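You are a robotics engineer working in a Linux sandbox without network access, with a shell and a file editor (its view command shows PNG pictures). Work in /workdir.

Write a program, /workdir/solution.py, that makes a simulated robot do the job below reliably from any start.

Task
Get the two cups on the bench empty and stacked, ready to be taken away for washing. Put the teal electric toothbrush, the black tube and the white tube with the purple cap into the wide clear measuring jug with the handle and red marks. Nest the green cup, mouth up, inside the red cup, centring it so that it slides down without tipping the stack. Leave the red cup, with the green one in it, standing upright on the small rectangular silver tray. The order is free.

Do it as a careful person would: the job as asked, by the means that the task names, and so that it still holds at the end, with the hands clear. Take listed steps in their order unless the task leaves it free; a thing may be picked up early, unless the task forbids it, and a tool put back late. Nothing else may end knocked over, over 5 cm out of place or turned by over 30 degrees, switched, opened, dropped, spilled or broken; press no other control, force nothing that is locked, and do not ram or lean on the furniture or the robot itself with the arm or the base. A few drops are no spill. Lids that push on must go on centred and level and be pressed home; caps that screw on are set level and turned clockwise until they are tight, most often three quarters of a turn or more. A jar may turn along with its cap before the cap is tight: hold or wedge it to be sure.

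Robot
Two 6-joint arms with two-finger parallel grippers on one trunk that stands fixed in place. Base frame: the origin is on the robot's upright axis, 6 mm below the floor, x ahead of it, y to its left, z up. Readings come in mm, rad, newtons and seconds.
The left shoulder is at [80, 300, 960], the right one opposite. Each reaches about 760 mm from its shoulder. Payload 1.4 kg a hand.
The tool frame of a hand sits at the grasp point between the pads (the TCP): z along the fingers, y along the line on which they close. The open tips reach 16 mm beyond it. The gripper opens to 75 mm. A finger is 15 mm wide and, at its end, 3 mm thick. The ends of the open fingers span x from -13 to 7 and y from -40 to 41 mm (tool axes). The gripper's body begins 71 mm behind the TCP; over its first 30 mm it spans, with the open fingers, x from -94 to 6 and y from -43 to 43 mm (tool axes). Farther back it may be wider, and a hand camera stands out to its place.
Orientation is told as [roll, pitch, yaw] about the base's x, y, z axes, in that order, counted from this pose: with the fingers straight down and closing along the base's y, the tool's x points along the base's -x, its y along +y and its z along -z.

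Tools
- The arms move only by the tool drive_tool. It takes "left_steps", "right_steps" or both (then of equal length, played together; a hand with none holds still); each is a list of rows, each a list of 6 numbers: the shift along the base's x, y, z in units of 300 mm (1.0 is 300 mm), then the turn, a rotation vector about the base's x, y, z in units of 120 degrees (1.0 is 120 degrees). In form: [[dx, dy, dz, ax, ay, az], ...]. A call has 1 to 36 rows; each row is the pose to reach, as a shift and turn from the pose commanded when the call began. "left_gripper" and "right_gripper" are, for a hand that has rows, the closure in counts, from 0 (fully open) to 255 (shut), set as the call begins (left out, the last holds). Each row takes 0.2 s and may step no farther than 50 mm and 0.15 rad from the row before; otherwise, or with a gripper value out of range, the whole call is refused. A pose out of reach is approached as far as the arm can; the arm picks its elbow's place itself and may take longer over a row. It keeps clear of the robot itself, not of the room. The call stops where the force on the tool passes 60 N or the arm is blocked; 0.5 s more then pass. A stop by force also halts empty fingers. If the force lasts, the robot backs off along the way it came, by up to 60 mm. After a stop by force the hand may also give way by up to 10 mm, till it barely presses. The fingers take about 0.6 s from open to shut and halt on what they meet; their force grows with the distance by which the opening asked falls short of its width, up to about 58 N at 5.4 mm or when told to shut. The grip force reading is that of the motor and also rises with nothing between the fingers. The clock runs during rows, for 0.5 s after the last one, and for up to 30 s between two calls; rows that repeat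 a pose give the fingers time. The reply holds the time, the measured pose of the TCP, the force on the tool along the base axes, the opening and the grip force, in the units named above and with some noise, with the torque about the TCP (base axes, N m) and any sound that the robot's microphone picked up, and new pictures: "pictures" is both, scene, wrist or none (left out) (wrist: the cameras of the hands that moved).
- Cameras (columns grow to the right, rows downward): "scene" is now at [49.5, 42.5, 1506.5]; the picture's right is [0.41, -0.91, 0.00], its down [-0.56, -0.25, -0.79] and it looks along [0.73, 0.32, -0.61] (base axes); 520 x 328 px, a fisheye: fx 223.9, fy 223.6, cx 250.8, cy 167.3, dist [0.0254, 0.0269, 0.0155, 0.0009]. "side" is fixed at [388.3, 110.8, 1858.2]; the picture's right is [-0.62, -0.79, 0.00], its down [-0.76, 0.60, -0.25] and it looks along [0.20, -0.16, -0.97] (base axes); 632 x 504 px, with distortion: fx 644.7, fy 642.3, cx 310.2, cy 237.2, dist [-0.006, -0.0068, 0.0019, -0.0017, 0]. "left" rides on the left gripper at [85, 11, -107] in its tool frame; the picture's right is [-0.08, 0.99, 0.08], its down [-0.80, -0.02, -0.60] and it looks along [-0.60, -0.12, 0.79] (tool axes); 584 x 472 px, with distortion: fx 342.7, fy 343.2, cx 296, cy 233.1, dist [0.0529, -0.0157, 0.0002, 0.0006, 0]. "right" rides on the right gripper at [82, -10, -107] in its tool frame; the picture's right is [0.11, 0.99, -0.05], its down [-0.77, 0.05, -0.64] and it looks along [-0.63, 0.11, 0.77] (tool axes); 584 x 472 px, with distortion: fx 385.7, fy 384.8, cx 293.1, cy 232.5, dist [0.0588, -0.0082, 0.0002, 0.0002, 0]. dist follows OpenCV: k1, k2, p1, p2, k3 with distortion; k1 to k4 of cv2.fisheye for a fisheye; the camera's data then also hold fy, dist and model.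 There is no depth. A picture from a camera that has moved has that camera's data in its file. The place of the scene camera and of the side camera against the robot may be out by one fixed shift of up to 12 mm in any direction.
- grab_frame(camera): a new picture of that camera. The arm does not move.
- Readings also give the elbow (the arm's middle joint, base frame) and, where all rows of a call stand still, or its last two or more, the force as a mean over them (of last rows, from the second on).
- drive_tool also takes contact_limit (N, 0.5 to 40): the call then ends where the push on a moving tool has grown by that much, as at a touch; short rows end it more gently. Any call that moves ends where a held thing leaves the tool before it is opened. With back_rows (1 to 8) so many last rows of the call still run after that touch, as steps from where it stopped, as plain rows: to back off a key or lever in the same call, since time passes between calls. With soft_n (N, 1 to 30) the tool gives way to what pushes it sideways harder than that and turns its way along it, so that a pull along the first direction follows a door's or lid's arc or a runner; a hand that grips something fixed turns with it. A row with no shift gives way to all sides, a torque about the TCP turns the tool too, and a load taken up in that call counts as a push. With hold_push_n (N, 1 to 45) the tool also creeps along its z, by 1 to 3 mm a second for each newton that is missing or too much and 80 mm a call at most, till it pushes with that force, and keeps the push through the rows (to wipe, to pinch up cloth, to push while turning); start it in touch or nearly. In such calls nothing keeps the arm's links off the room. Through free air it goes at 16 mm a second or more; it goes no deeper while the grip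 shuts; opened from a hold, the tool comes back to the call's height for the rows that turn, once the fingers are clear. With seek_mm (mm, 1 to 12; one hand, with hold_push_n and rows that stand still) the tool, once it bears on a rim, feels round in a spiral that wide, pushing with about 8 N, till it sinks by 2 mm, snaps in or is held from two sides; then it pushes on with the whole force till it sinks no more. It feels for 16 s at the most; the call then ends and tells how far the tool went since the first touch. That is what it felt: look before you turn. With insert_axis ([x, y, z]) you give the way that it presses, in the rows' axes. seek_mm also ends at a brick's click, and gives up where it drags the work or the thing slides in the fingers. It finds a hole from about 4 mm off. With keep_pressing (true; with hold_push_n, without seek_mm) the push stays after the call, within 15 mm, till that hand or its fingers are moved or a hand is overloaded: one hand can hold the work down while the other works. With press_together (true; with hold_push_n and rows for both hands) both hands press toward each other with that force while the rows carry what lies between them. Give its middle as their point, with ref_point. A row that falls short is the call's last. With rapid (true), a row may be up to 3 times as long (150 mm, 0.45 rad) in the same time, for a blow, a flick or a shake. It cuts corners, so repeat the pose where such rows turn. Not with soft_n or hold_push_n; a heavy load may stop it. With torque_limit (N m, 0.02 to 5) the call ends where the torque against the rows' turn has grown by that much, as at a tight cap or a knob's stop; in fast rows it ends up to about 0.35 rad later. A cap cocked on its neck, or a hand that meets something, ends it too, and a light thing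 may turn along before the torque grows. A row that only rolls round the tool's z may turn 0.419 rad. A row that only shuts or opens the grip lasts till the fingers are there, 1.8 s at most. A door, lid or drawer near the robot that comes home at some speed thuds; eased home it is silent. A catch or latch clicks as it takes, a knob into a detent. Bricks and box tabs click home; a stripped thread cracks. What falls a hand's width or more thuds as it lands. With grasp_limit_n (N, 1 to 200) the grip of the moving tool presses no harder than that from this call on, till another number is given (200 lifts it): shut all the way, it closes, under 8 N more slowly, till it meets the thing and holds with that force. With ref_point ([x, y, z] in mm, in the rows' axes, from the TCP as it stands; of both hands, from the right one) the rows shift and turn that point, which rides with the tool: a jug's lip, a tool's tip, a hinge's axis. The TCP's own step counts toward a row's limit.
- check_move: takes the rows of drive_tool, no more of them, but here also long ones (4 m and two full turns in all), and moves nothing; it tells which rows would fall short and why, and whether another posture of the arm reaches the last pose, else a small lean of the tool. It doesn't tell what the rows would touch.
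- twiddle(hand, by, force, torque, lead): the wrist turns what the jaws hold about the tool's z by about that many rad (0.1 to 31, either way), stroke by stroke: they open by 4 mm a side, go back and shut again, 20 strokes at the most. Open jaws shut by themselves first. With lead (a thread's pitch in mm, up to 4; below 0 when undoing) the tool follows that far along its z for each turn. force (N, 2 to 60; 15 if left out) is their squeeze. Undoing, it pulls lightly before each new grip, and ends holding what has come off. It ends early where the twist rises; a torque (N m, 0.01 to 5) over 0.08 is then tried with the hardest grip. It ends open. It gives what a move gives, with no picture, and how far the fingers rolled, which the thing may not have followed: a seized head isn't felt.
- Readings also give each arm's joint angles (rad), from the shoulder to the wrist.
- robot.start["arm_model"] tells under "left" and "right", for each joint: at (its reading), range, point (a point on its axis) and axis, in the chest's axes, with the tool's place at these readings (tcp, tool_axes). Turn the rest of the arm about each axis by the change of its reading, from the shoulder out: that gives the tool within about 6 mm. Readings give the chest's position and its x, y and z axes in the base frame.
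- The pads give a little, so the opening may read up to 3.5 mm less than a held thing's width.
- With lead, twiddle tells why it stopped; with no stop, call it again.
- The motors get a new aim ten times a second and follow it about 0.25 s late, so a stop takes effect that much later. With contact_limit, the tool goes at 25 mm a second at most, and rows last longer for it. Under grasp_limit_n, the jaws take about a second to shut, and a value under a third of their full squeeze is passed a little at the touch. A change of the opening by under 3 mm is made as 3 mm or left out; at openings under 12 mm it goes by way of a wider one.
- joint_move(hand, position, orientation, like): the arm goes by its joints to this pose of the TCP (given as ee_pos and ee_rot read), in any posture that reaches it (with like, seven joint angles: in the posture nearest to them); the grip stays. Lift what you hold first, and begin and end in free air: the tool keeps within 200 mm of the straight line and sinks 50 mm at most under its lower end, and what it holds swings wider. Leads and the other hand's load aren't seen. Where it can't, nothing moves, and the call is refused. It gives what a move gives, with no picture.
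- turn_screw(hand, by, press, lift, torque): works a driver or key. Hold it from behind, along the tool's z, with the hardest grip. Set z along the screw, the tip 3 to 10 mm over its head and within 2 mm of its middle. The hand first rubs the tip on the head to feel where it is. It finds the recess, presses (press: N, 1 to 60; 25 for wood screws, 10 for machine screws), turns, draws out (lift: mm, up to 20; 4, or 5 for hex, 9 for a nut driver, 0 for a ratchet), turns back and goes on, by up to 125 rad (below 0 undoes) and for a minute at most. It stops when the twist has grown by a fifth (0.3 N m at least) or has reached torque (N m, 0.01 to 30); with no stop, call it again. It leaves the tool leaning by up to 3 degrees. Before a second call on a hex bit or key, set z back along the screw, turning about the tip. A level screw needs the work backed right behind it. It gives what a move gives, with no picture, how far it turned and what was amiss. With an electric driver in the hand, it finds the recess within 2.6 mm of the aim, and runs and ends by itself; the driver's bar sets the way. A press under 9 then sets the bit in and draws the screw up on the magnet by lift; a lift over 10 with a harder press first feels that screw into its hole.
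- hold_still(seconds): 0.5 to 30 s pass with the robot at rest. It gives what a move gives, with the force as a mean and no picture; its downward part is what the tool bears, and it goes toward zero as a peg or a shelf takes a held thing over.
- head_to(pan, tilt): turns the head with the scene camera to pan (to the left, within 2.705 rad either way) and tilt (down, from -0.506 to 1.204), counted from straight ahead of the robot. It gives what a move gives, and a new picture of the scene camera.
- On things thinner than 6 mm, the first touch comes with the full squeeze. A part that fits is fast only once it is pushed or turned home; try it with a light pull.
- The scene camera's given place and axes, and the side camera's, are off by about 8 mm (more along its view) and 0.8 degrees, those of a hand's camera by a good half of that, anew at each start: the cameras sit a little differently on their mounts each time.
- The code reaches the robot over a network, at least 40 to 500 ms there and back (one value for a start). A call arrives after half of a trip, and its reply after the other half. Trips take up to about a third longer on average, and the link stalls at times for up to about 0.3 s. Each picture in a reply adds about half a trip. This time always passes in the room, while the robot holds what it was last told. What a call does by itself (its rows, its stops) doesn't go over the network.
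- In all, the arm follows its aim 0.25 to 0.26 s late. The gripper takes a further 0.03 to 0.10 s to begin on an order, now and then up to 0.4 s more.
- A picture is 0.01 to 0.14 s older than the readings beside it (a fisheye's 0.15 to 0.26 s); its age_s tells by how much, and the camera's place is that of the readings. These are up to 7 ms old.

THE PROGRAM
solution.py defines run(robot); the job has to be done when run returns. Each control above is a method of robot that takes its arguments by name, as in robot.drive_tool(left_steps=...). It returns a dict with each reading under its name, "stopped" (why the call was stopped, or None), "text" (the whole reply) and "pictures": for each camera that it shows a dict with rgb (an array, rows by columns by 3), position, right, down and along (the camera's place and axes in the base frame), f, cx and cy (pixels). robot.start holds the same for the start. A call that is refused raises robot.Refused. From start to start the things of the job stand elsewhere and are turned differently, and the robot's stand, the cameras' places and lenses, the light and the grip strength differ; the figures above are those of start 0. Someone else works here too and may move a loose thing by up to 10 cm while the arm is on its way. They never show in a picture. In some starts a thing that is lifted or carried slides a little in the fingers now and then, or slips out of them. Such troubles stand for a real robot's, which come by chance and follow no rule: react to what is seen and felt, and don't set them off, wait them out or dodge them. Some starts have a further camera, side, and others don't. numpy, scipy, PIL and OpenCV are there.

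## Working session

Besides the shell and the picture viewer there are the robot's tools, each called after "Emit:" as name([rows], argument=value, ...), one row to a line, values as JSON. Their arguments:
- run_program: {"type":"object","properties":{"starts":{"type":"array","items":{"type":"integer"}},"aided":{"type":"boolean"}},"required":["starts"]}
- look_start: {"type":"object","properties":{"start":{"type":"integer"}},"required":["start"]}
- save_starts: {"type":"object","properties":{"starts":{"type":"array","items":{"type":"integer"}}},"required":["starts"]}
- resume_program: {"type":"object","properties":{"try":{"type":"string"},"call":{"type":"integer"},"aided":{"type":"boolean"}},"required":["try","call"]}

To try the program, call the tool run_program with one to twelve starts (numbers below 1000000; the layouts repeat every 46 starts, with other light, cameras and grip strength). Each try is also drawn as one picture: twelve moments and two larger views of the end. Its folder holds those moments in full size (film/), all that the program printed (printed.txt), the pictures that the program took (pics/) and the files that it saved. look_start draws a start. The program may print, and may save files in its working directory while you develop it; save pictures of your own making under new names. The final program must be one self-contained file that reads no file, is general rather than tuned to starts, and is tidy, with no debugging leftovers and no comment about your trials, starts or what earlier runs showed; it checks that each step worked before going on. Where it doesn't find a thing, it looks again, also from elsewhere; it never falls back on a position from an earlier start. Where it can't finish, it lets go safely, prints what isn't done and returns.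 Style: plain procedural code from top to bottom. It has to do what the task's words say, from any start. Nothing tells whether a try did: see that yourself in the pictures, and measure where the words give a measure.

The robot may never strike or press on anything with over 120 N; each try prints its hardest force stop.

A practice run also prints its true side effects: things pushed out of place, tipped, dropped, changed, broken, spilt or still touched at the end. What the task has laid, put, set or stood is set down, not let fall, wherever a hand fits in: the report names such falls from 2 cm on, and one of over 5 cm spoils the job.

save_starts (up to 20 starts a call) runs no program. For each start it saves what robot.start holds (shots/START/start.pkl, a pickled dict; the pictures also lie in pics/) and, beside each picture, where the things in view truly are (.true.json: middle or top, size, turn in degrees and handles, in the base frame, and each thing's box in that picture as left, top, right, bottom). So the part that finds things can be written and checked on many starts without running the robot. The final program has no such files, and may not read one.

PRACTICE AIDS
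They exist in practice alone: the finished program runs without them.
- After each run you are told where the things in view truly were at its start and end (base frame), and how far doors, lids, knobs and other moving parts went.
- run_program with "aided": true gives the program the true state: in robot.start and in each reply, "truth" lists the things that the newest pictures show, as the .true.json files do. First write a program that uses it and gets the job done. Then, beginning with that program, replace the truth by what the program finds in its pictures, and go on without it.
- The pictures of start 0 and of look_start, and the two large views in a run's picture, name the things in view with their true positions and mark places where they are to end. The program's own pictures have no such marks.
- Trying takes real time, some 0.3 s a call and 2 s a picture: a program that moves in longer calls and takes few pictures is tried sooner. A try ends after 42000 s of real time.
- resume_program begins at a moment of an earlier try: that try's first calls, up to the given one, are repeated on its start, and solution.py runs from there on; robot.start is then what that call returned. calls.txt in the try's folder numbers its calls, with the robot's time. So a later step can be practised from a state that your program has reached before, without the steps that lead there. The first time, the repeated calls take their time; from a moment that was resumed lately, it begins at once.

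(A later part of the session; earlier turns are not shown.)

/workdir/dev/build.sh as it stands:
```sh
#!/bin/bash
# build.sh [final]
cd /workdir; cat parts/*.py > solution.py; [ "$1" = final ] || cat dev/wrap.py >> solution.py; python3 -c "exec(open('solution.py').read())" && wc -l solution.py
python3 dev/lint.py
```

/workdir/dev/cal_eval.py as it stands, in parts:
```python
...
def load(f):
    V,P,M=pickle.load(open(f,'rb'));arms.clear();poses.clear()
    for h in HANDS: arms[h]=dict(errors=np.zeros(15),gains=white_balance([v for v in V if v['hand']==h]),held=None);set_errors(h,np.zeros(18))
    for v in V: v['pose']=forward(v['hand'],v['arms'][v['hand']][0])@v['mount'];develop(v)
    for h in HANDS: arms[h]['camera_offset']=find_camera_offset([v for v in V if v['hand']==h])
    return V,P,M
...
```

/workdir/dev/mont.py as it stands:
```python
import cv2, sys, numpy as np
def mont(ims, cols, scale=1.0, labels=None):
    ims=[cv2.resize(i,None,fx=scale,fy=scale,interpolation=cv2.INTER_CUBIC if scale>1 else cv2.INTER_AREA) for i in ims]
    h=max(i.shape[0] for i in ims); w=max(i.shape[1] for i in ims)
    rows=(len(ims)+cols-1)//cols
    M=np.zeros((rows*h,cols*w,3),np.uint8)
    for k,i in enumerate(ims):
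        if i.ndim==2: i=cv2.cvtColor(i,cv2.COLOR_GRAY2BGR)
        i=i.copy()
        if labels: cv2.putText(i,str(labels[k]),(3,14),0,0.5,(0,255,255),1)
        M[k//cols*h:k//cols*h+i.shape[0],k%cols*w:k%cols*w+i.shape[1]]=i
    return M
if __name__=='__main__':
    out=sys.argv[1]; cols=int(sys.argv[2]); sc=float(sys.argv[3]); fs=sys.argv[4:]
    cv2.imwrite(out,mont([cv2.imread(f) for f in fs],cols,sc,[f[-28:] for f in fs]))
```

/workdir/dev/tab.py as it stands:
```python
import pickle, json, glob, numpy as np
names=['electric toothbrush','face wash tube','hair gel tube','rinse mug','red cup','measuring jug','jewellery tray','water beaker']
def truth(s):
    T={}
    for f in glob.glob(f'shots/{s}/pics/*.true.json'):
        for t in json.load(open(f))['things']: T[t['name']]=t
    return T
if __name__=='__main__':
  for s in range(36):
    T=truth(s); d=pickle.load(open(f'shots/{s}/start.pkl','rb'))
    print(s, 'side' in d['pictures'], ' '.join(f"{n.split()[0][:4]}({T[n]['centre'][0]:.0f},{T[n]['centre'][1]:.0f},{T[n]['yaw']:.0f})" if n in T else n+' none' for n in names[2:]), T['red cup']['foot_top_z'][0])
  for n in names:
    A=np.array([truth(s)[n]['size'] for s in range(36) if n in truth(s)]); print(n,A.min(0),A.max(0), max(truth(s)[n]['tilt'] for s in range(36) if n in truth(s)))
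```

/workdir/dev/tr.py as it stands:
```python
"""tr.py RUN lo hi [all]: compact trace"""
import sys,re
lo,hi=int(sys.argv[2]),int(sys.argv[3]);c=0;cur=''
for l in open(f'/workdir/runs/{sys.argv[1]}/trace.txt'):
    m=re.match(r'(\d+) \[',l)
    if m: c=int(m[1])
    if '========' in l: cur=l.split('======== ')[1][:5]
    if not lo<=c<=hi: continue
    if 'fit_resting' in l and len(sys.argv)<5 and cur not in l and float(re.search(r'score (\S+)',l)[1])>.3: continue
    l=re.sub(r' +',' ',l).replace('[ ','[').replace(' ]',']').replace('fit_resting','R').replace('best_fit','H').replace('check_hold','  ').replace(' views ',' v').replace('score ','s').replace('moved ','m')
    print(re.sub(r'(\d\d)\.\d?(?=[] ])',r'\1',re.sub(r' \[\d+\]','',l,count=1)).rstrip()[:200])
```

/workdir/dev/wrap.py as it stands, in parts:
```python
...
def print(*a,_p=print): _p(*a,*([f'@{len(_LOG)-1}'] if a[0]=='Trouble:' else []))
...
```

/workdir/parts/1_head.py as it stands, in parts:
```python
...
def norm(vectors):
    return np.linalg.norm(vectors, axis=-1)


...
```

```bash
cd /workdir; cat dev/off.py; python3 - <<'E'
import pickle
L=pickle.load(open('runs/016_start4/log.pkl','rb'))
for i in list(range(151,160))+list(range(309,320)):
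    m,kw,r=L[i]
    if m=='drive_tool':
        h='left' if 'left_steps' in kw else 'right'
        print(i,h,len(kw[h+'_steps']),{k:v for k,v in kw.items() if 'steps' not in k},r['t'],r[h+'_ee_pos'],r[h+'_finger_gap'],r[h+'_grip_force'],r['stopped'],[l for l in r['text'].split('\n') if 'sound' in l or 'heard' in l])
    else: print(i,m,kw,[(t['name'],t['centre'],t['tilt']) for t in r.get('truth',[]) if t['name'] in('face wash tube','rinse mug')])
E
```

```text
import sys,glob,time,pickle,os
sys.path.insert(0,'/workdir/dev')
from mont import mont
exec(compile(''.join(open(f).read() for f in sorted(glob.glob('/workdir/parts/*.py'))),'sol','exec'))
np.set_printoptions(precision=1,suppress=True,linewidth=180)
TN={BRUSH:'electric toothbrush',BLACK:'face wash tube',WHITE:'hair gel tube',GREEN:'rinse mug',RED:'red cup',JUG:'measuring jug',TRAY:'jewellery tray'}
RUNS=['runs/006_start0']+[f'runs/005_start{s}' for s in(1,2,3,4,5,7,13,17,24,29,34)]
def true_poses(T):
    P={}
    for n,k in TN.items():
        t=T[k];P[n]=shift([*t['centre'][:2],t['foot_top_z'][0]])@turn('z',np.radians(t['yaw']))
    P[JUG]=P[JUG]@shift([-14,0,0]);P[HANDLE]=P[JUG]@shift([HANDLE_REACH,0,0]);return P
def rd(r):
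    for h in HANDS:
        p=shift(r[h+'_ee_pos']);p[:3,:3]=Rotation.from_euler('xyz',r[h+'_ee_rot']).as_matrix()@np.diag([-1,1,-1])
        q=r[h+'_joint angles'];s=HANDS[h];u=np.array([-s*q[0],q[1],q[3],q[4],-s*(q[5]-np.pi/2),-s*q[6]]) if os.environ.get('JQ') else inverse(h,p)
        a=arms.setdefault(h,dict(joints=u,way=np.zeros(6),errors=np.zeros(15),camera_offset=np.zeros(3)))
        a.update(way=np.where(abs(u-a['joints'])>.006,np.sign(u-a['joints']),a['way']),joints=u,gap=r[h+'_finger_gap'])
def survey_views(path,dev=True):
    L=pickle.load(open(path+'/log.pkl','rb'));arms.clear();poses.clear();V=[]
    for t,r in L:
        if 'left_ee_pos' in r: rd(r)
        if t[0]=='survey': V+=[make_view(h,c) for h,c in r['pictures'].items()]
    f=path+'/cal2.pkl'
    if not os.path.exists(f): calibrate(V);pickle.dump({h:arms[h]['errors'] for h in HANDS},open(f,'wb'))
    for h,e in pickle.load(open(f,'rb')).items(): arms[h]['errors']=e;arms[h]['gains']=white_balance([v for v in V if v['hand']==h])
    for v in V: v['pose']=camera_pose(v)
    return [develop(v) for v in V] if dev else V,true_poses({t['name']:t for _,r in L for t in r.get('truth',[])})
def draw(v,P,s=2,crop=None,size=150):
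    im=cv2.resize(v['rgb'][...,::-1],None,fx=s,fy=s,interpolation=cv2.INTER_CUBIC)
    for n,p in P.items():
        px,d=project(v,outline(n,p,v['pose'][:3,3])[0]);ok=in_sight(cover(v,n),px,d)
        for q,o in zip(px,ok):
            if abs(q).max()<2000: cv2.circle(im,np.int32(((q+.5)*s-.5)*16),12,(255,255,0) if o else (255,0,255),-1,cv2.LINE_AA,4)
    if crop is not None:
        c=project(v,crop)[0]*s;up=project(v,crop+[0,0,5])[0]*s-c;k=size/200*v['lens'][0,0]*s/project(v,crop)[1]*200/300
        M=cv2.getRotationMatrix2D(tuple(c),np.degrees(np.arctan2(up[0],-up[1])),1/k);M[:,2]+=150-c;M*=1.5
        return cv2.warpAffine(im,M,(450,450),flags=cv2.INTER_CUBIC)
    return im[::-1,::-1].copy()
def dense_views(st):
    path=f'runs/004_start{st}';L=pickle.load(open(path+'/log.pkl','rb'));arms.clear();poses.clear();V=[]
    for t,r in L[2:]:
        if 'left_ee_pos' in r: rd(r)
        V+=[make_view(h,c) for h,c in r.get('pictures',{}).items() if h in HANDS]
    f=path+'/cal2.pkl'
    if not os.path.exists(f): calibrate(V[::3]);pickle.dump({h:arms[h]['errors'] for h in HANDS},open(f,'wb'))
    for h,e in pickle.load(open(f,'rb')).items(): arms[h]['errors']=e;arms[h]['gains']=white_balance([v for v in V if v['hand']==h])
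    for v in V: v['pose']=camera_pose(v)
    return [develop(v) for v in V],true_poses({t['name']:t for _,r in L for t in r.get('truth',[])})
def load_fits(run):
    path=glob.glob(f'/workdir/runs/{run}')[0]
    if not os.path.exists(path+'/fits.pkl'): os.system(f'python3 /workdir/dev/replay.py {run}')
    F=pickle.load(open(path+'/fits.pkl','rb'))
    L=pickle.load(open(path+'/log.pkl','rb'))
    for f in F: f['path']=path;f['log']=L
    return F
def enter(f):
    arms.update(f['arms']);poses.clear();poses.update(f['poses']);room.update(f['room'])
    return [situate(develop({**v,'rgb':cv2.imdecode(f['log'][v['call']][2]['pictures'][v['hand']]['rgb'],-1)})) for v in f['views']]
def middle(n): return on_axis(poses[n],height(n)/2)
def turned_up(v,im):
    u=v['pose'][2,:2];return np.ascontiguousarray(np.rot90(im,int(round(np.arctan2(-u[0],u[1])/np.pi*2))))
151 grab_frame {'camera': 'right'} [('face wash tube', [672.0, 58.0, 918.0], 0), ('rinse mug', [554.0, 83.0, 861.0], 0)]
152 right 20 {} 476.3 [680.2, 57.6, 990.0] 75.0 0.1 None []
153 right 3 {} 477.8 [680.0, 58.2, 990.4] 75.0 0.1 None []
154 right 3 {} 479.3 [680.1, 58.0, 990.6] 75.0 0.1 None []
155 right 3 {} 480.8 [680.1, 58.0, 985.7] 75.0 0.1 None []
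156 right 3 {} 482.3 [680.2, 57.9, 988.6] 75.0 0.1 None []
157 right 7 {'grasp_limit_n': 20, 'right_gripper': 255} 485.1 [680.2, 57.9, 988.6] 41.0 0.2 stopped in row 4 (right hand): the held thing left the tool; the commanded pose is now the measured one []
158 right 12 {} 488.4 [664.2, 47.1, 1035.0] 0.0 9.6 None []
159 right 7 {'grasp_limit_n': 200, 'right_gripper': 0} 491.1 [664.1, 47.0, 1033.8] 74.8 0.1 None []
309 left 7 {'grasp_limit_n': 35, 'left_gripper': 255} 874.2 [543.6, 111.8, 908.2] 6.0 50.0 None []
310 left 10 {} 877.1 [542.0, 112.9, 940.3] 6.0 50.3 None []
311 left 3 {} 878.5 [541.8, 112.9, 942.7] 6.0 49.6 None []
312 grab_frame {'camera': 'left'} [('face wash tube', [652.0, -145.0, 917.0], 0), ('rinse mug', [549.0, 83.0, 894.0], 1)]
313 grab_frame {'camera': 'right'} [('face wash tube', [652.0, -145.0, 917.0], 0), ('rinse mug', [549.0, 83.0, 894.0], 1)]
314 right 32 {} 887.0 [540.3, -80.7, 1043.1] 74.9 0.1 None []
315 grab_frame {'camera': 'right'} [('face wash tube', [652.0, -145.0, 917.0], 0), ('rinse mug', [549.0, 83.0, 894.0], 1)]
316 left 36 {} 892.0 [588.3, 165.7, 1053.7] 0.0 0.2 stopped in row 15 (left hand): the held thing left the tool; the commanded pose is now the measured one ['heard: crash']
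317 left 7 {} 894.3 [564.2, 163.8, 1071.8] 0.0 0.0 None []
318 left 7 {'grasp_limit_n': 200, 'left_gripper': 0} 897.0 [562.7, 164.5, 1072.1] 75.0 0.1 None []
319 grab_frame {'camera': 'left'} [('face wash tube', [652.0, -145.0, 917.0], 0), ('rinse mug', [3355.0, 112902.0, -59981.0], 60)]
```

View /workdir/runs/016_start4/film.png

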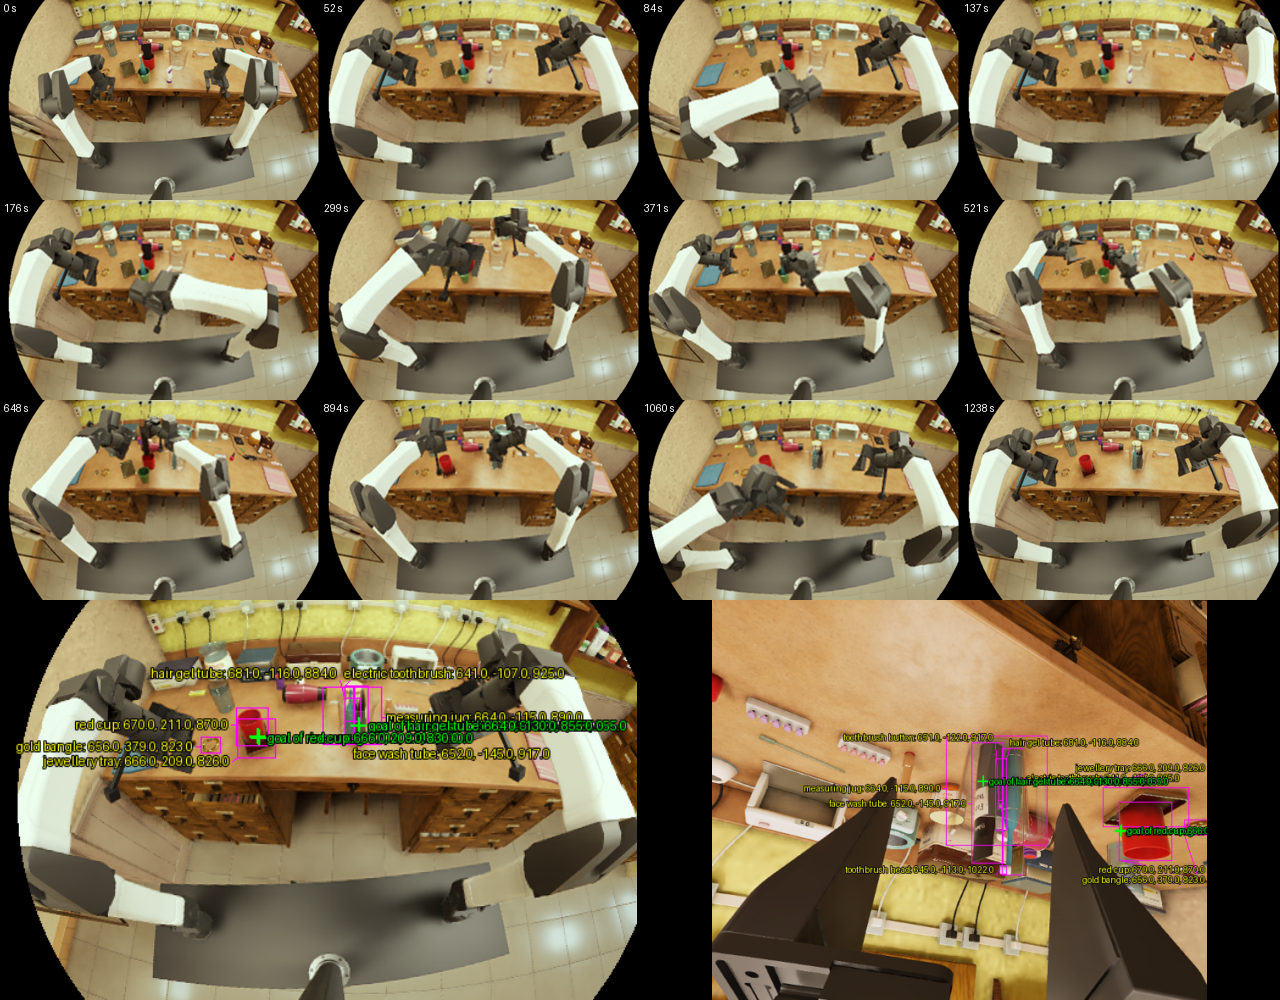

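```bash
cd /workdir; python3 - <<'E'
import pickle
L=pickle.load(open('runs/016_start4/log.pkl','rb'))
t=0
for i in range(309,340):
    m,kw,r=L[i]
    t=r.get('t',t)
    x=[(q['centre'],q['tilt']) for q in r.get('truth',[]) if q['name'] in('rinse mug',)]
    if x: print(i,m,t,x)
print(L[316][2]['text'])
import numpy as np
print(np.round(np.array(L[316][1]['left_steps'])*[300,300,300,120,120,120])[::2])
E
cat runs/016_start4/printed.txt; ls runs/016_start4/film; grep -l "left the tool" runs/*/trace.txt runs/*/printed.txt
```

```text
309 drive_tool 874.2 [([552.0, 81.0, 861.0], 1)]
310 drive_tool 877.1 [([548.0, 82.0, 891.0], 1)]
311 drive_tool 878.5 [([549.0, 83.0, 894.0], 1)]
312 grab_frame 878.5 [([549.0, 83.0, 894.0], 1)]
313 grab_frame 878.5 [([549.0, 83.0, 894.0], 1)]
314 drive_tool 887.0 [([549.0, 83.0, 894.0], 1)]
315 grab_frame 887.0 [([549.0, 83.0, 894.0], 1)]
316 drive_tool 892.0 [([3355.0, 112902.0, -59981.0], 60)]
317 drive_tool 894.3 [([3355.0, 112902.0, -59981.0], 60)]
318 drive_tool 897.0 [([3355.0, 112902.0, -59981.0], 60)]
319 grab_frame 897.0 [([3355.0, 112902.0, -59981.0], 60)]
320 grab_frame 897.0 [([3355.0, 112902.0, -59981.0], 60)]
321 drive_tool 901.5 [([3355.0, 112902.0, -59981.0], 60)]
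322 grab_frame 901.5 [([3355.0, 112902.0, -59981.0], 60)]
323 drive_tool 910.1 [([3355.0, 112902.0, -59981.0], 60)]
324 drive_tool 912.0 [([3355.0, 112902.0, -59981.0], 60)]
325 grab_frame 912.0 [([3355.0, 112902.0, -59981.0], 60)]
326 drive_tool 916.5 [([3355.0, 112902.0, -59981.0], 60)]
327 grab_frame 916.5 [([3355.0, 112902.0, -59981.0], 60)]
328 drive_tool 923.5 [([3355.0, 112902.0, -59981.0], 60)]
329 grab_frame 923.5 [([3355.0, 112902.0, -59981.0], 60)]
330 drive_tool 934.9 [([3355.0, 112902.0, -59981.0], 60)]
331 drive_tool 940.7 [([3355.0, 112902.0, -59981.0], 60)]
332 grab_frame 940.7 [([3355.0, 112902.0, -59981.0], 60)]
333 drive_tool 950.1 [([3355.0, 112902.0, -59981.0], 60)]
334 drive_tool 954.8 [([3355.0, 112902.0, -59981.0], 60)]
335 grab_frame 954.8 [([3355.0, 112902.0, -59981.0], 60)]
336 drive_tool 964.6 [([3355.0, 112902.0, -59981.0], 60)]
337 drive_tool 969.9 [([3355.0, 112902.0, -59981.0], 60)]
338 grab_frame 969.9 [([3355.0, 112902.0, -59981.0], 60)]
339 grab_frame 969.9 [([3355.0, 112902.0, -59981.0], 60)]
t: 892.0
left_ee_pos: [588.3, 165.7, 1053.7]
left_ee_rot: [-0.206, -0.977, 0.293]
left_ft_force: [-0.6, 1.3, -0.4]
left_moment: [-0.04, 0.02, 0.0]
left_finger_gap: 0.0
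left_grip_force: 0.2
left_joint angles: [0.312, 0.396, 0.0, 1.335, 0.45, 1.869, 0.34]
left_elbow: [176.1, 261.9, 1204.1]
right_ee_pos: [540.4, -81.2, 1043.2]
right_ee_rot: [-0.541, -0.74, 1.819]
right_ft_force: [0.0, -0.7, -0.2]
right_moment: [0.01, 0.03, 0.01]
right_finger_gap: 74.9
right_grip_force: 0.1
right_joint angles: [0.318, 0.456, 0.0, 1.21, 0.756, 1.0, -1.066]
right_elbow: [189.1, -257.0, 1196.9]
left joints allow a turn about the tool's z of: [2.443, -1.745]
chest position: [0.1, 0.1, 960.1]
chest axes: [[1.0, 0.0, 0.0], [0.0, 1.0, 0.0], [0.0, 0.0, 1.0]]
head pan, tilt: [-0.079, 1.059]
heard: crash
stopped in row 15 (left hand): the held thing left the tool; the commanded pose is now the measured one
[[  1.   0.   2.  -0.  -0.  -0.]
 [  5.   2.   9.  -0.   0.  -1.]
 [ 10.   7.  19.  -0.   0.  -1.]
 [ 17.  14.  33.   0.   0.  -1.]
 [ 25.  24.  50.   0.   0.  -1.]
 [ 32.  37.  70.   0.   1.  -2.]
 [ 37.  50.  91.   1.   1.  -2.]
 [ 40.  63. 111.   1.   1.  -3.]
 [ 41.  76. 129.   1.   1.  -3.]
 [ 41.  86. 143.   1.   0.  -4.]
 [ 40.  94. 153.   1.   0.  -4.]
 [ 39.  98. 159.   1.   0.  -4.]
 [ 45.  98. 149.   2.   1.  -4.]
 [ 57. 101. 137.   2.   1.  -4.]
 [ 76. 108. 120.   2.   1.  -4.]
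 [ 96. 117. 101.   2.   1.  -5.]
 [110. 125.  86.   2.   1.  -5.]
 [115. 128.  80.   2.   0.  -5.]]
Trouble: the right arm: stopped in row 4 (right hand): the held thing left the tool; the commanded pose is now the measured one @157
Trouble: the right arm can't reach @167
Trouble: not seen where expected: toothbrush @176
Trouble: the green cup slipped out of the fingers @316
Trouble: the green cup can't be found @338
Trouble: the green cup can't be found @360
Not done: the green cup in the red cup
00_0s.png
01_52s.png
02_84s.png
03_137s.png
04_176s.png
05_299s.png
06_371s.png
07_521s.png
08_648s.png
09_894s.png
10_1060s.png
11_1238s.png
runs/016_start20/trace.txt
runs/016_start4/trace.txt
runs/009_start0/printed.txt
runs/016_start4/printed.txt
```

```bash
cd /workdir; python3 - <<'E'
import pickle
L=pickle.load(open('runs/016_start4/log.pkl','rb'))
rows=L[316][1]['left_steps']
open('solution.py','w').write(f'''
import numpy as np
def run(robot):
    rows={rows!r}
    r=robot.drive_tool(left_steps=rows,pictures="both")
    print(r["t"],r["left_ee_pos"],r["left_finger_gap"],r["left_grip_force"],r["stopped"],[(q["centre"],q["tilt"]) for q in r["truth"] if q["name"]=="rinse mug"])
''')
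E
python3 dev/tr.py 016_start20 0 500 | grep -B6 -A8 "left the tool" | cut -c1-200
```

```text
216 R red c [694 31 864] tilt 0.0 err [-2.2 2.3 -0.4] ttilt 0 s0.57 m2.7 v3
220 R red c [693 31 865] tilt 0.0 err [-3. 2.4 0.4] ttilt 0 s0.56 m1.1 v2
223 set_fingers left 0 -> 7.9 F 39.6
224 settle left miss [1.6 -0.8 2.1] [-0.3 -0.3 -0.] lead [0. -0.5 -0.3 -1.1 0. 0.] F [-0.2, 0.5, -2.9]
226 H red c [691 35 899] tilt 0.5 err [0.5 2.8 2.8] ttilt 1 s0.53 m3.8 v2
226    True gap 7.9 hold [16 29 90] h-19 p60
230 STOP stopped in row 8 (left hand): the held thing left the tool; the commanded pose is now the measured one ['left_ft_force: [-1.2, 0.4, -0.7]', 'left_grip_force: 45.7', 'right_ft_force: [0.3, 0.0
Trouble: the red cup slipped out of the fingers @230
243 R red c [700 88 866] tilt 0.0 err [0.5 0.1 1.8] ttilt 0 s0.54 m2.4 v6
243 plan_move ======== red cup left cost 7.1 width 7 [711 121 907] h-17 p60 stop None
244 set_fingers left 29 -> 29 F 0.0
246 R red c [699 85 866] tilt 0.0 err [0. -2.7 1.7] ttilt 0 s0.52 m2.8 v1
253 R red c [698 89 865] tilt 0.0 err [-1.3 0.8 0.5] ttilt 0 s0.49 m2.3 v3
258 R red c [697 90 865] tilt 0.0 err [-2.3 2.2 0.5] ttilt 0 s0.41 m1.8 v2
260 set_fingers left 0 -> 7.3 F 40.7
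```

Emit:
resume_program(try="016_start4", call=315, aided=true)

```text
start 4: the program ran to its end; ended at 892 s after 1 calls; force stops 0; side effects: rinse mug broken; picture: runs/017_start4/film.png
truly, at the start (base frame, mm): electric toothbrush middle [554.0, 83.0, 926.0], turned 67.0 degrees; measuring jug middle [664.0, -115.0, 890.0], turned 90.0 degrees; face wash tube middle [672.0, 58.0, 918.0], turned 96.0 degrees; hair gel tube middle [536.0, -65.0, 880.0], turned -38.0 degrees; rinse mug middle [554.0, 83.0, 861.0], turned 67.0 degrees; red cup middle [672.0, 58.0, 866.0], turned 96.0 degrees; jewellery tray middle [666.0, 209.0, 826.0], turned 20.0 degrees; gold bangle middle [656.0, 379.0, 823.0], turned 84.0 degrees; toothbrush head middle [561.0, 80.0, 1023.0], turned to 0.0 degrees (shut 0.0, open 360.0); silver locket middle [665.0, 458.0, 824.0], turned 84.0 degrees; wide middle drawer middle [616.0, -125.0, 714.0], slid to 0.0 (shut 0.0, open 240.0); polish drawer middle [671.0, 375.0, 696.0], slid to 0.0 (shut 0.0, open 240.0); lipstick cap middle [753.0, -260.0, 869.0], turned -96.0 degrees; lipstick middle [753.0, -260.0, 851.0], turned -96.0 degrees; red nail tips middle [770.0, -338.0, 831.0], turned -96.0 degrees; plum nail tips middle [755.0, -477.0, 831.0], turned -96.0 degrees
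truly, at the end (base frame, mm): electric toothbrush middle [641.0, -107.0, 925.0], turned 35.0 degrees; measuring jug middle [664.0, -115.0, 890.0], turned 90.0 degrees; face wash tube middle [652.0, -145.0, 917.0], turned -4.0 degrees; hair gel tube middle [681.0, -116.0, 884.0], turned -73.0 degrees; rinse mug middle [3373.0, 112924.0, -59963.0], turned 118.0 degrees; red cup middle [670.0, 211.0, 870.0], turned 134.0 degrees; jewellery tray middle [667.0, 210.0, 826.0], turned 20.0 degrees; toothbrush head middle [645.0, -113.0, 1022.0], turned to -100.2 degrees (shut 0.0, open 360.0); gold bangle middle [656.0, 379.0, 823.0], turned 84.0 degrees; lipstick cap middle [753.0, -260.0, 869.0], turned -96.0 degrees; wide middle drawer middle [616.0, -125.0, 714.0], slid to 0.0 (shut 0.0, open 240.0); lipstick middle [753.0, -260.0, 851.0], turned -96.0 degrees; hair dryer middle [886.0, 32.0, 854.0], turned -96.0 degrees; wax tin middle [839.0, -144.0, 851.0], turned -62.0 degrees; water beaker middle [850.0, 354.0, 883.0], turned 84.0 degrees; silver locket middle [665.0, 458.0, 824.0], turned 84.0 degrees
truly, parts that move: toothbrush head turns from 0 (shut) to 360 (open) degrees: 0 at the start, -100.2 to 0 on the way, -100.2 at the end; wide middle drawer slides from 0 (shut) to 240 (open) mm: 0 at the start, 0 to 0 on the way, 0 at the end; polish drawer slides from 0 (shut) to 240 (open) mm: 0 at the start, 0 to 0 on the way, 0 at the end; roller drawer slides from 0 (shut) to 240 (open) mm: 0 at the start, 0 to 0 on the way, 0 at the end; hair dryer switch turns from 0 (shut) to 50 (open) degrees: -0 at the start, -0 to -0 on the way, -0 at the end; wax heat dial turns from 0 (shut) to 140 (open) degrees: 0 at the start, 0 to 0 on the way, 0 at the end; cleaner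 start button slides from 0 (shut) to 3 (open) mm: -0 at the start, -0 to -0 on the way, -0 at the end
891.8 [586.9, 164.2, 1055.7] 0.0 0.0 stopped in row 14 (left hand): the held thing left the tool; the commanded pose is now the measured one [([3373.0, 112924.0, -59963.0], 23)]
```

```bash
cd /workdir; cat > dev/slides.py <<'E'
import pickle,glob,sys,numpy as np
from scipy.spatial.transform import Rotation as R
np.set_printoptions(precision=0,suppress=True)
N={'electric toothbrush':'brush','face wash tube':'black','hair gel tube':'white','rinse mug':'green','red cup':'red'}
for p in sorted(sum([glob.glob(f'runs/{a}*/log.pkl') for a in sys.argv[1:]],[])):
    L=pickle.load(open(p,'rb'))
    if len(L[0])!=3: continue
    shut={};out=[];prev={}
    for i,(m,kw,r) in enumerate(L):
        if m!='drive_tool': continue
        for h in('left','right'):
            if h+'_gripper' in kw:
                shut[h]=kw[h+'_gripper']==255;prev.pop(h,None)
            if not shut.get(h): continue
            T=[q for q in r.get('truth',[]) if q['name'] in N]
            P=np.array(r[h+'_ee_pos']);M=R.from_euler('xyz',r[h+'_ee_rot']).as_matrix()
            if h not in prev:
                if not T: continue
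                q=min(T,key=lambda q:np.linalg.norm(np.array([*q['centre'][:2],q['foot_top_z'][1]-20])-P));prev[h]=[q['name'],None,P,0]
            q=[q for q in T if q['name']==prev[h][0]]
            if r[h+'_finger_gap']<1 or 'left the tool' in (r['stopped'] or ''):
                out.append(f"{N[prev[h][0]]}@{i} OUT at {P-prev[h][2]}");shut[h]=False;continue
            if not q: continue
            loc=(np.array(q[0]['centre'])-P)@M
            if prev[h][1] is not None:
                d=M@(loc-prev[h][1])
                if d[2]<-4.5: out.append(f"{N[prev[h][0]]}@{i} {d}")
            prev[h][1]=loc
    print(p.split('/')[1],len(L),'; '.join(out))
E
python3 dev/slides.py 007 008 009 01
```

```text
007_start0 23 
008_start0 69 
009_start0 293 red@192 OUT at [ 0. -1. 46.]; red@246 [ 8. -4. -5.]
010_start1 6 
010_start2 6 
010_start3 6 
011_start1 121 
011_start2 121 
013_start0 67 
013_start1 66 
013_start2 67 
013_start3 67 
014_start0 333 
014_start1 211 black@171 [  1. -18.  -5.]
015_start1 314 
015_start6 368 
016_start17 434 green@313 [ 5. -3. -7.]
016_start2 339 
016_start20 378 red@230 OUT at [ 5. 57. 53.]
016_start3 332 white@92 [ 5. -2. -7.]
016_start4 400 black@157 OUT at [0. 0. 0.]; green@316 OUT at [ 45.  54. 146.]
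016_start5 317 white@74 [ 8.  1. -6.]
016_start7 316 
016_start8 330 white@86 [ 4.  0. -6.]; white@90 [ 7.  1. -9.]; black@160 [ 9.  2. -6.]
```

```bash
cd /workdir; python3 - <<'E'
import pickle
L=pickle.load(open('runs/016_start4/log.pkl','rb'))
rows=L[316][1]['left_steps'];lift=L[310][1]['left_steps']
open('solution.py','w').write(f'''
import numpy as np
def run(robot):
    def go(rows,**k):
        r=robot.drive_tool(left_steps=rows,**k)
        print(r["t"],r["left_ee_pos"],r["left_finger_gap"],r["left_grip_force"],r["stopped"],[(q["centre"],q["tilt"]) for q in r["truth"] if q["name"]=="rinse mug"])
    go([[7/300*s,0,-11/300*s,0,0,0] for s in (.3,.6,1,1,1)])
    go([[0]*6]*7,left_gripper=255,grasp_limit_n=200,pictures="wrist")
    go({lift!r})
    go({rows!r})
''')
E
```

```text
(no output)
```

Emit:
resume_program(try="016_start4", call=308, aided=true)

```text
start 4: the program ran to its end; ended at 883 s after 4 calls; force stops 0; side effects: rinse mug tipped; picture: runs/018_start4/film.png
truly, at the start (base frame, mm): electric toothbrush middle [554.0, 83.0, 926.0], turned 67.0 degrees; measuring jug middle [664.0, -115.0, 890.0], turned 90.0 degrees; face wash tube middle [672.0, 58.0, 918.0], turned 96.0 degrees; hair gel tube middle [536.0, -65.0, 880.0], turned -38.0 degrees; rinse mug middle [554.0, 83.0, 861.0], turned 67.0 degrees; red cup middle [672.0, 58.0, 866.0], turned 96.0 degrees; jewellery tray middle [666.0, 209.0, 826.0], turned 20.0 degrees; gold bangle middle [656.0, 379.0, 823.0], turned 84.0 degrees; toothbrush head middle [561.0, 80.0, 1023.0], turned to 0.0 degrees (shut 0.0, open 360.0); silver locket middle [665.0, 458.0, 824.0], turned 84.0 degrees; wide middle drawer middle [616.0, -125.0, 714.0], slid to 0.0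 (shut 0.0, open 240.0); polish drawer middle [671.0, 375.0, 696.0], slid to 0.0 (shut 0.0, open 240.0); lipstick cap middle [753.0, -260.0, 869.0], turned -96.0 degrees; lipstick middle [753.0, -260.0, 851.0], turned -96.0 degrees; red nail tips middle [770.0, -338.0, 831.0], turned -96.0 degrees; plum nail tips middle [755.0, -477.0, 831.0], turned -96.0 degrees
truly, at the end (base frame, mm): electric toothbrush middle [641.0, -107.0, 925.0], turned 35.0 degrees; measuring jug middle [664.0, -115.0, 890.0], turned 90.0 degrees; face wash tube middle [652.0, -145.0, 917.0], turned -4.0 degrees; hair gel tube middle [681.0, -116.0, 884.0], turned -73.0 degrees; rinse mug middle [99.0, 274.0, 34.0], turned -115.0 degrees; red cup middle [670.0, 211.0, 870.0], turned 134.0 degrees; jewellery tray middle [668.0, 210.0, 826.0], turned 19.0 degrees; toothbrush head middle [645.0, -113.0, 1022.0], turned to -100.2 degrees (shut 0.0, open 360.0); gold bangle middle [656.0, 379.0, 823.0], turned 84.0 degrees; wide middle drawer middle [616.0, -125.0, 714.0], slid to 0.0 (shut 0.0, open 240.0); hair dryer middle [886.0, 32.0, 854.0], turned -96.0 degrees; water beaker middle [850.0, 354.0, 883.0], turned 84.0 degrees; silver locket middle [665.0, 458.0, 824.0], turned 84.0 degrees; hair dryer switch middle [907.0, 63.0, 865.0], turned to -0.0 degrees (shut 0.0, open 50.0); lipstick cap middle [753.0, -260.0, 869.0], turned -96.0 degrees; lipstick middle [753.0, -260.0, 851.0], turned -96.0 degrees
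truly, parts that move: toothbrush head turns from 0 (shut) to 360 (open) degrees: 0 at the start, -100.2 to 0 on the way, -100.2 at the end; wide middle drawer slides from 0 (shut) to 240 (open) mm: 0 at the start, 0 to 0 on the way, 0 at the end; polish drawer slides from 0 (shut) to 240 (open) mm: 0 at the start, 0 to 0 on the way, 0 at the end; roller drawer slides from 0 (shut) to 240 (open) mm: 0 at the start, 0 to 0 on the way, 0 at the end; hair dryer switch turns from 0 (shut) to 50 (open) degrees: -0 at the start, -0 to -0 on the way, -0 at the end; wax heat dial turns from 0 (shut) to 140 (open) degrees: 0 at the start, 0 to 0 on the way, 0 at the end; cleaner start button slides from 0 (shut) to 3 (open) mm: -0 at the start, -0 to -0 on the way, -0 at the end
873.0 [548.2, 112.9, 897.7] 27.2 0.0 None [([554.0, 83.0, 861.0], 0)]
875.5 [549.7, 111.8, 899.5] 7.4 59.0 None [([555.0, 82.0, 862.0], 4)]
878.6 [548.8, 112.9, 929.2] 7.4 59.0 None [([552.0, 83.0, 890.0], 2)]
882.7 [597.2, 166.4, 1047.5] 0.0 42.9 stopped in row 15 (left hand): the held thing left the tool; the commanded pose is now the measured one [([116.0, 269.0, 52.0], 86)]
```

```bash
cd /workdir; dev/build.sh; python3 - <<'E'
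import json,glob
for f in sorted(glob.glob('shots/4/pics/*scene*.true.json')):
    d=json.load(open(f))
    for t in (d if isinstance(d,list) else d.get('things',d)):
        if any(k in t['name'] for k in('tooth','tube')): print(t)
E
python3 dev/tab.py | cut -c1-170; cat dev/plan_test.py; cat dev/replay.py; cat dev/sub.py
```

```text
1565 solution.py
undefined [] unused ['build_edges'] long []
{'name': 'electric toothbrush', 'centre': [554.0, 83.0, 926.0], 'size': [30.0, 30.0, 207.0], 'yaw': 67.0, 'tilt': 0, 'foot_top_z': [823.0, 1030.0], 'box': [224, 89, 240, 125]}
{'name': 'face wash tube', 'centre': [672.0, 58.0, 918.0], 'size': [58.0, 41.0, 190.0], 'yaw': 96.0, 'tilt': 0, 'foot_top_z': [823.0, 1013.0], 'box': [228, 71, 247, 99]}
{'name': 'hair gel tube', 'centre': [536.0, -65.0, 880.0], 'size': [49.0, 35.0, 125.0], 'yaw': -38.0, 'tilt': 0, 'foot_top_z': [818.0, 943.0], 'box': [270, 106, 280, 137]}
{'name': 'toothbrush head', 'centre': [561.0, 80.0, 1023.0], 'moves': 'turns', 'axis': [0.92, -0.38, 0.0], 'pivot': [554.0, 83.0, 1023.0], 'now': 0.0, 'shut_open': [0.0, 360.0]}
0 True hair(536,-134,-33) rins(530,22,86) red(645,42,109) meas(641,-144,-85) jewe(666,211,-29) wate(776,353,95) 826.0
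1 True hair(567,5,-127) rins(533,84,77) red(661,96,68) meas(537,-179,-174) jewe(545,248,-46) water beaker none 812.0
2 True hair(569,-102,-32) rins(502,14,98) red(645,17,77) meas(581,-283,-161) jewe(612,220,159) wate(752,314,95) 824.0
3 True hair(508,10,-40) rins(519,109,107) red(631,113,103) meas(621,-77,-89) jewe(627,266,84) wate(740,452,97) 819.0
4 True hair(536,-65,-38) rins(554,83,67) red(672,58,96) meas(664,-115,90) jewe(666,209,20) water beaker none 818.0
5 True hair(527,-4,-7) rins(541,77,101) red(663,53,91) meas(612,-200,-22) jewe(614,259,29) water beaker none 830.0
6 True hair(613,-139,-59) rins(547,-53,93) red(701,-36,80) meas(608,-304,-112) jewe(665,128,28) wate(798,261,94) 818.0
7 True hair(501,-93,-110) rins(532,4,87) red(644,-19,68) meas(552,-262,-72) jewe(630,264,132) water beaker none 823.0
8 True hair(559,-80,-173) rins(540,-6,86) red(658,-10,76) meas(581,-240,-171) jewe(601,213,-132) water beaker none 825.0
9 True hair(556,-180,9) rins(524,35,112) red(642,33,76) meas(645,-143,-85) jewe(634,199,149) wate(763,373,96) 819.0
10 True hair(499,-186,129) rins(538,-21,86) red(674,-41,106) meas(641,-313,-103) jewe(636,154,19) water beaker none 828.0
11 True hair(543,-143,33) rins(553,41,100) red(664,18,80) meas(671,-161,91) jewe(600,219,163) wate(809,326,91) 817.0
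12 True hair(545,-89,92) rins(539,30,101) red(650,14,73) meas(566,-249,-173) jewe(594,156,6) wate(815,297,86) 830.0
13 True hair(516,-137,89) rins(569,-48,75) red(703,-123,82) meas(585,-326,-91) jewe(578,141,-35) water beaker none 827.0
14 True hair(508,-241,-42) rins(526,-15,83) red(666,-28,106) meas(620,-183,-91) jewe(598,209,7) wate(805,298,89) 812.0
15 True hair(596,-145,2) rins(544,-25,91) red(655,-5,92) meas(665,-267,-82) jewe(625,298,-106) water beaker none 828.0
16 True hair(538,-93,34) rins(548,91,110) red(642,83,74) meas(660,-107,68) jewe(595,268,147) water beaker none 828.0
17 True hair(543,-146,-166) rins(564,82,101) red(694,54,83) meas(663,-208,96) jewe(749,227,104) wate(822,354,92) 819.0
18 True hair(581,12,-39) rins(564,96,101) red(689,105,108) meas(589,-158,151) jewe(670,246,-122) water beaker none 824.0
19 True hair(538,-130,-57) rins(509,-28,80) red(637,-52,73) meas(599,-268,-169) jewe(629,124,-49) water beaker none 819.0
20 True hair(688,-64,-177) rins(563,41,80) red(698,30,107) meas(648,-246,72) jewe(647,308,176) water beaker none 819.0
21 True hair(604,-126,-60) rins(529,-32,91) red(639,-10,80) meas(665,-304,-174) jewe(623,152,-4) wate(774,297,94) 819.0
22 True hair(693,-121,-84) rins(541,15,109) red(669,38,86) meas(658,-251,150) jewe(667,182,114) wate(786,343,96) 826.0
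23 True hair(524,11,3) rins(533,119,105) red(644,100,80) meas(628,-144,74) jewe(637,216,-164) wate(753,419,97) 828.0
24 True hair(514,-131,3) rins(518,-48,88) red(653,-80,90) meas(603,-367,-47) jewe(532,108,-17) water beaker none 817.0
25 True hair(511,-133,31) rins(533,30,104) red(641,-34,105) meas(574,-280,0) jewe(662,176,-105) wate(817,282,87) 817.0
26 True hair(503,-31,-130) rins(531,117,96) red(676,65,104) meas(686,-149,91) jewe(620,230,-75) wate(769,408,94) 810.0
27 True hair(537,-88,61) rins(554,77,108) red(696,69,80) meas(674,-99,113) jewe(538,265,-11) wate(795,400,94) 829.0
28 True hair(527,-172,129) rins(562,-23,105) red(715,-74,82) meas(618,-298,-81) jewe(601,209,118) water beaker none 825.0
29 True hair(485,64,120) rins(504,133,105) red(649,92,96) meas(637,-161,105) jewe(490,296,77) water beaker none 827.0
30 True hair(489,-137,171) rins(537,-13,78) red(665,-57,100) meas(633,-220,103) jewe(714,120,71) water beaker none 816.0
31 True hair(532,-192,-11) rins(550,-38,102) red(686,-80,102) meas(653,-226,-91) jewe(575,180,-120) water beaker none 818.0
32 True hair(585,-133,-94) rins(544,-17,101) red(660,6,117) meas(622,-301,-124) jewe(575,164,168) wate(770,319,97) 830.0
33 True hair(539,-216,-122) rins(540,-70,76) red(687,-73,91) meas(629,-269,-97) jewe(530,103,-92) water beaker none 820.0
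34 True hair(616,-240,-141) rins(561,-96,88) red(699,-81,75) meas(637,-390,3) jewe(694,171,-69) water beaker none 816.0
35 True hair(593,-219,5) rins(547,-86,105) red(662,-123,85) meas(583,-395,-147) jewe(602,132,84) water beaker none 827.0
electric toothbrush [ 30.  30. 207.] [ 30.  30. 207.] 0
face wash tube [ 58.  41. 190.] [ 58.  41. 190.] 0
hair gel tube [ 49.  35. 125.] [ 49.  35. 125.] 0
rinse mug [72. 68. 85.] [72. 68. 85.] 0
red cup [80. 76. 95.] [80. 76. 95.] 0
measuring jug [173. 120. 145.] [173. 120. 145.] 0
jewellery tray [150.  90.  16.] [150.  90.  16.] 0
water beaker [ 80.  76. 130.] [ 80.  76. 130.] 0
exec(open('/workdir/dev/off.py').read())
from tab import truth
def desc(hand,T):
    z=T[:3,2];return f"h{np.degrees(np.arctan2(z[1],z[0])):.0f}p{np.degrees(np.arccos(-z[2])):.0f}"
def setup(s):
    poses.clear();poses.update(true_poses(truth(s)));room['bench']=poses[RED][2,3]
    for h in HANDS: arms[h]=dict(joints=posture(h,HOME),way=np.zeros(6),errors=np.zeros(15),gap=75,held=None);set_errors(h,np.zeros(18))
def play(verbose=True):
    o=[];ok=True
    for step in range(10):
        todo=[n for n in CONTENTS+CUPS if not is_done(n)][:1]
        if not todo: break
        n,p=min([(n,plan_move(n)) for n in todo],key=lambda a:a[1]['cost']+4*(a[0]==BRUSH))
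        if not np.isfinite(p['cost']): o.append(n+' FAIL');ok=False;break
        t=best_place(n,p['hand'],p['hold'],p['width'],*(p['stop'] or goals(n)))[1].copy()
        g=poses[n]@p['hold'];pts,r=hand_balls(opening(p['width'],GRASP_SPARE));c1=clearance(apply(g,pts),r,others(n))
        pts,r=hand_balls(opening(p['width'],RELEASE_SPARE));c2=clearance(apply(t@p['hold'],pts),r,others(n))
        z=room['bench'] if p['stop'] else room['bench']+{RED:3,GREEN:8}.get(n,5)
        o.append(f"{n[:3]}:{p['hand'][0].upper()}{'*' if p['stop'] else ''} {p['cost']:.0f} w{p['width']:.0f} {desc(0,g)} {c1:.0f}/{c2:.0f}"+(f" f{t[2,3]-z:.0f}" if t[2,3]-z>.5 else ''));t[2,3]=z;poses[n]=t
        if p['stop']: o[-1]+=f" at {t[:2,3]} "+str(min((round(norm(np.subtract(x['centre'][:2],t[:2,3]))-max(x['size'][:2])/2),k) for k,x in truth(s).items() if k not in TN.values() and 'toothbrush' not in k and 'centre' in x and 'size' in x))
    return o
if __name__=='__main__':
  for s in eval(sys.argv[1]):
    t0=time.time();setup(s);print(s,' | '.join(play()),f'{time.time()-t0:.0f}s',flush=True)
"""replay.py RUN [lo hi]: replays the run's own solution.py on its log; stores every fit in RUN/fits.pkl and draws those at calls lo..hi"""
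import sys,pickle,os,glob
sys.path.insert(0,'/workdir/dev')
from mont import mont
path=glob.glob(f'/workdir/runs/{sys.argv[1]}')[0];_REPLAY=1
exec(compile(open(path+'/solution.py').read(),'solution.py','exec'))
LOG=pickle.load(open(path+'/log.pkl','rb'))
def _dec(r): return {**r,'pictures':{c:{**p,'rgb':cv2.imdecode(p['rgb'],-1)} for c,p in r['pictures'].items()}}
class Fake:
    Refused=KeyError
    def __init__(s): s.i=0;s.start=_dec(LOG[0][2])
    def __getattr__(s,n):
        def call(**kw):
            s.i+=1;assert LOG[s.i][0]==n,(s.i,n);return _dec(LOG[s.i][2])
        return call
FITS=[];_mv=make_view
def make_view(h,p): v=_mv(h,p);v['call']=len(_LOG)-1;return v
def _rec(r,n,s,v,*a):
    if not _depth[0] and r[0] is not None: FITS.append(dict(call=len(_LOG)-1,name=n,start=s if np.ndim(s)==2 else s[0],views=[{k:x for k,x in w.items() if k not in('rgb','colours','edges','depth')} for w in v],pose=r[0],score=r[1],poses={k:p.copy() for k,p in poses.items()},truth=dict(_T),g=room.get('_g'),room=dict(room),arms={h:dict(a) for h,a in arms.items()}))
_trace('fit_resting',_rec);_trace('best_fit',_rec)
import io,contextlib
with contextlib.redirect_stdout(io.StringIO()) as out: run(Fake())
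pickle.dump(FITS,open(path+'/fits.pkl','wb'));print(path,len(_LOG),len(LOG),len(FITS))
def sub(f,a,b):
    f='/workdir/'+f;s=open(f).read();assert s.count(a)==1,(s.count(a),a);open(f,'w').write(s.replace(a,b))
import re
def repl(f,name,new):
    f='/workdir/'+f;s=open(f).read()
    m=re.search(r'^def '+name+r'\(.*?(?=^def |^# ---|^[A-Z]+ =|\Z)',s,re.S|re.M);new=new.strip('\n');open(f,'w').write(s[:m.start()]+(new+'\n\n\n' if new else '')+s[m.end():])
```

```bash
cd /workdir; python3 - <<'E'
import pickle
L=pickle.load(open('runs/016_start4/log.pkl','rb'))
last=None
for i,(m,kw,r) in enumerate(L):
    T={q['name']:q for q in r.get('truth',[])}
    if 'toothbrush button' in T and not last: print(i,T['toothbrush button'],T.get('electric toothbrush'));last=1
import glob
for p in sorted(glob.glob('runs/01[456]*/log.pkl')):
    L=pickle.load(open(p,'rb'));o=[];now=0
    for i,(m,kw,r) in enumerate(L):
        for q in r.get('truth',[]):
            if q['name']=='toothbrush head' and abs(q['now']-now)>3: now=q['now'];o.append((i,now))
    print(p,o)
E
```

```text
12 {'name': 'toothbrush button', 'centre': [571.0, 76.0, 918.0], 'handles': [[574.0, 75.0, 918.0]], 'moves': 'slides', 'axis': [-0.92, 0.38, 0.0], 'now': -0.0, 'shut_open': [0.0, 3.0]} {'name': 'electric toothbrush', 'centre': [554.0, 83.0, 926.0], 'size': [30.0, 30.0, 207.0], 'yaw': 67.0, 'tilt': 0, 'foot_top_z': [823.0, 1030.0]}
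runs/014_start0/log.pkl []
runs/014_start1/log.pkl []
runs/015_start1/log.pkl []
runs/015_start6/log.pkl []
runs/016_start17/log.pkl []
runs/016_start2/log.pkl []
runs/016_start20/log.pkl []
runs/016_start3/log.pkl []
runs/016_start4/log.pkl [(136, -100.2)]
runs/016_start5/log.pkl []
runs/016_start7/log.pkl []
runs/016_start8/log.pkl []
```

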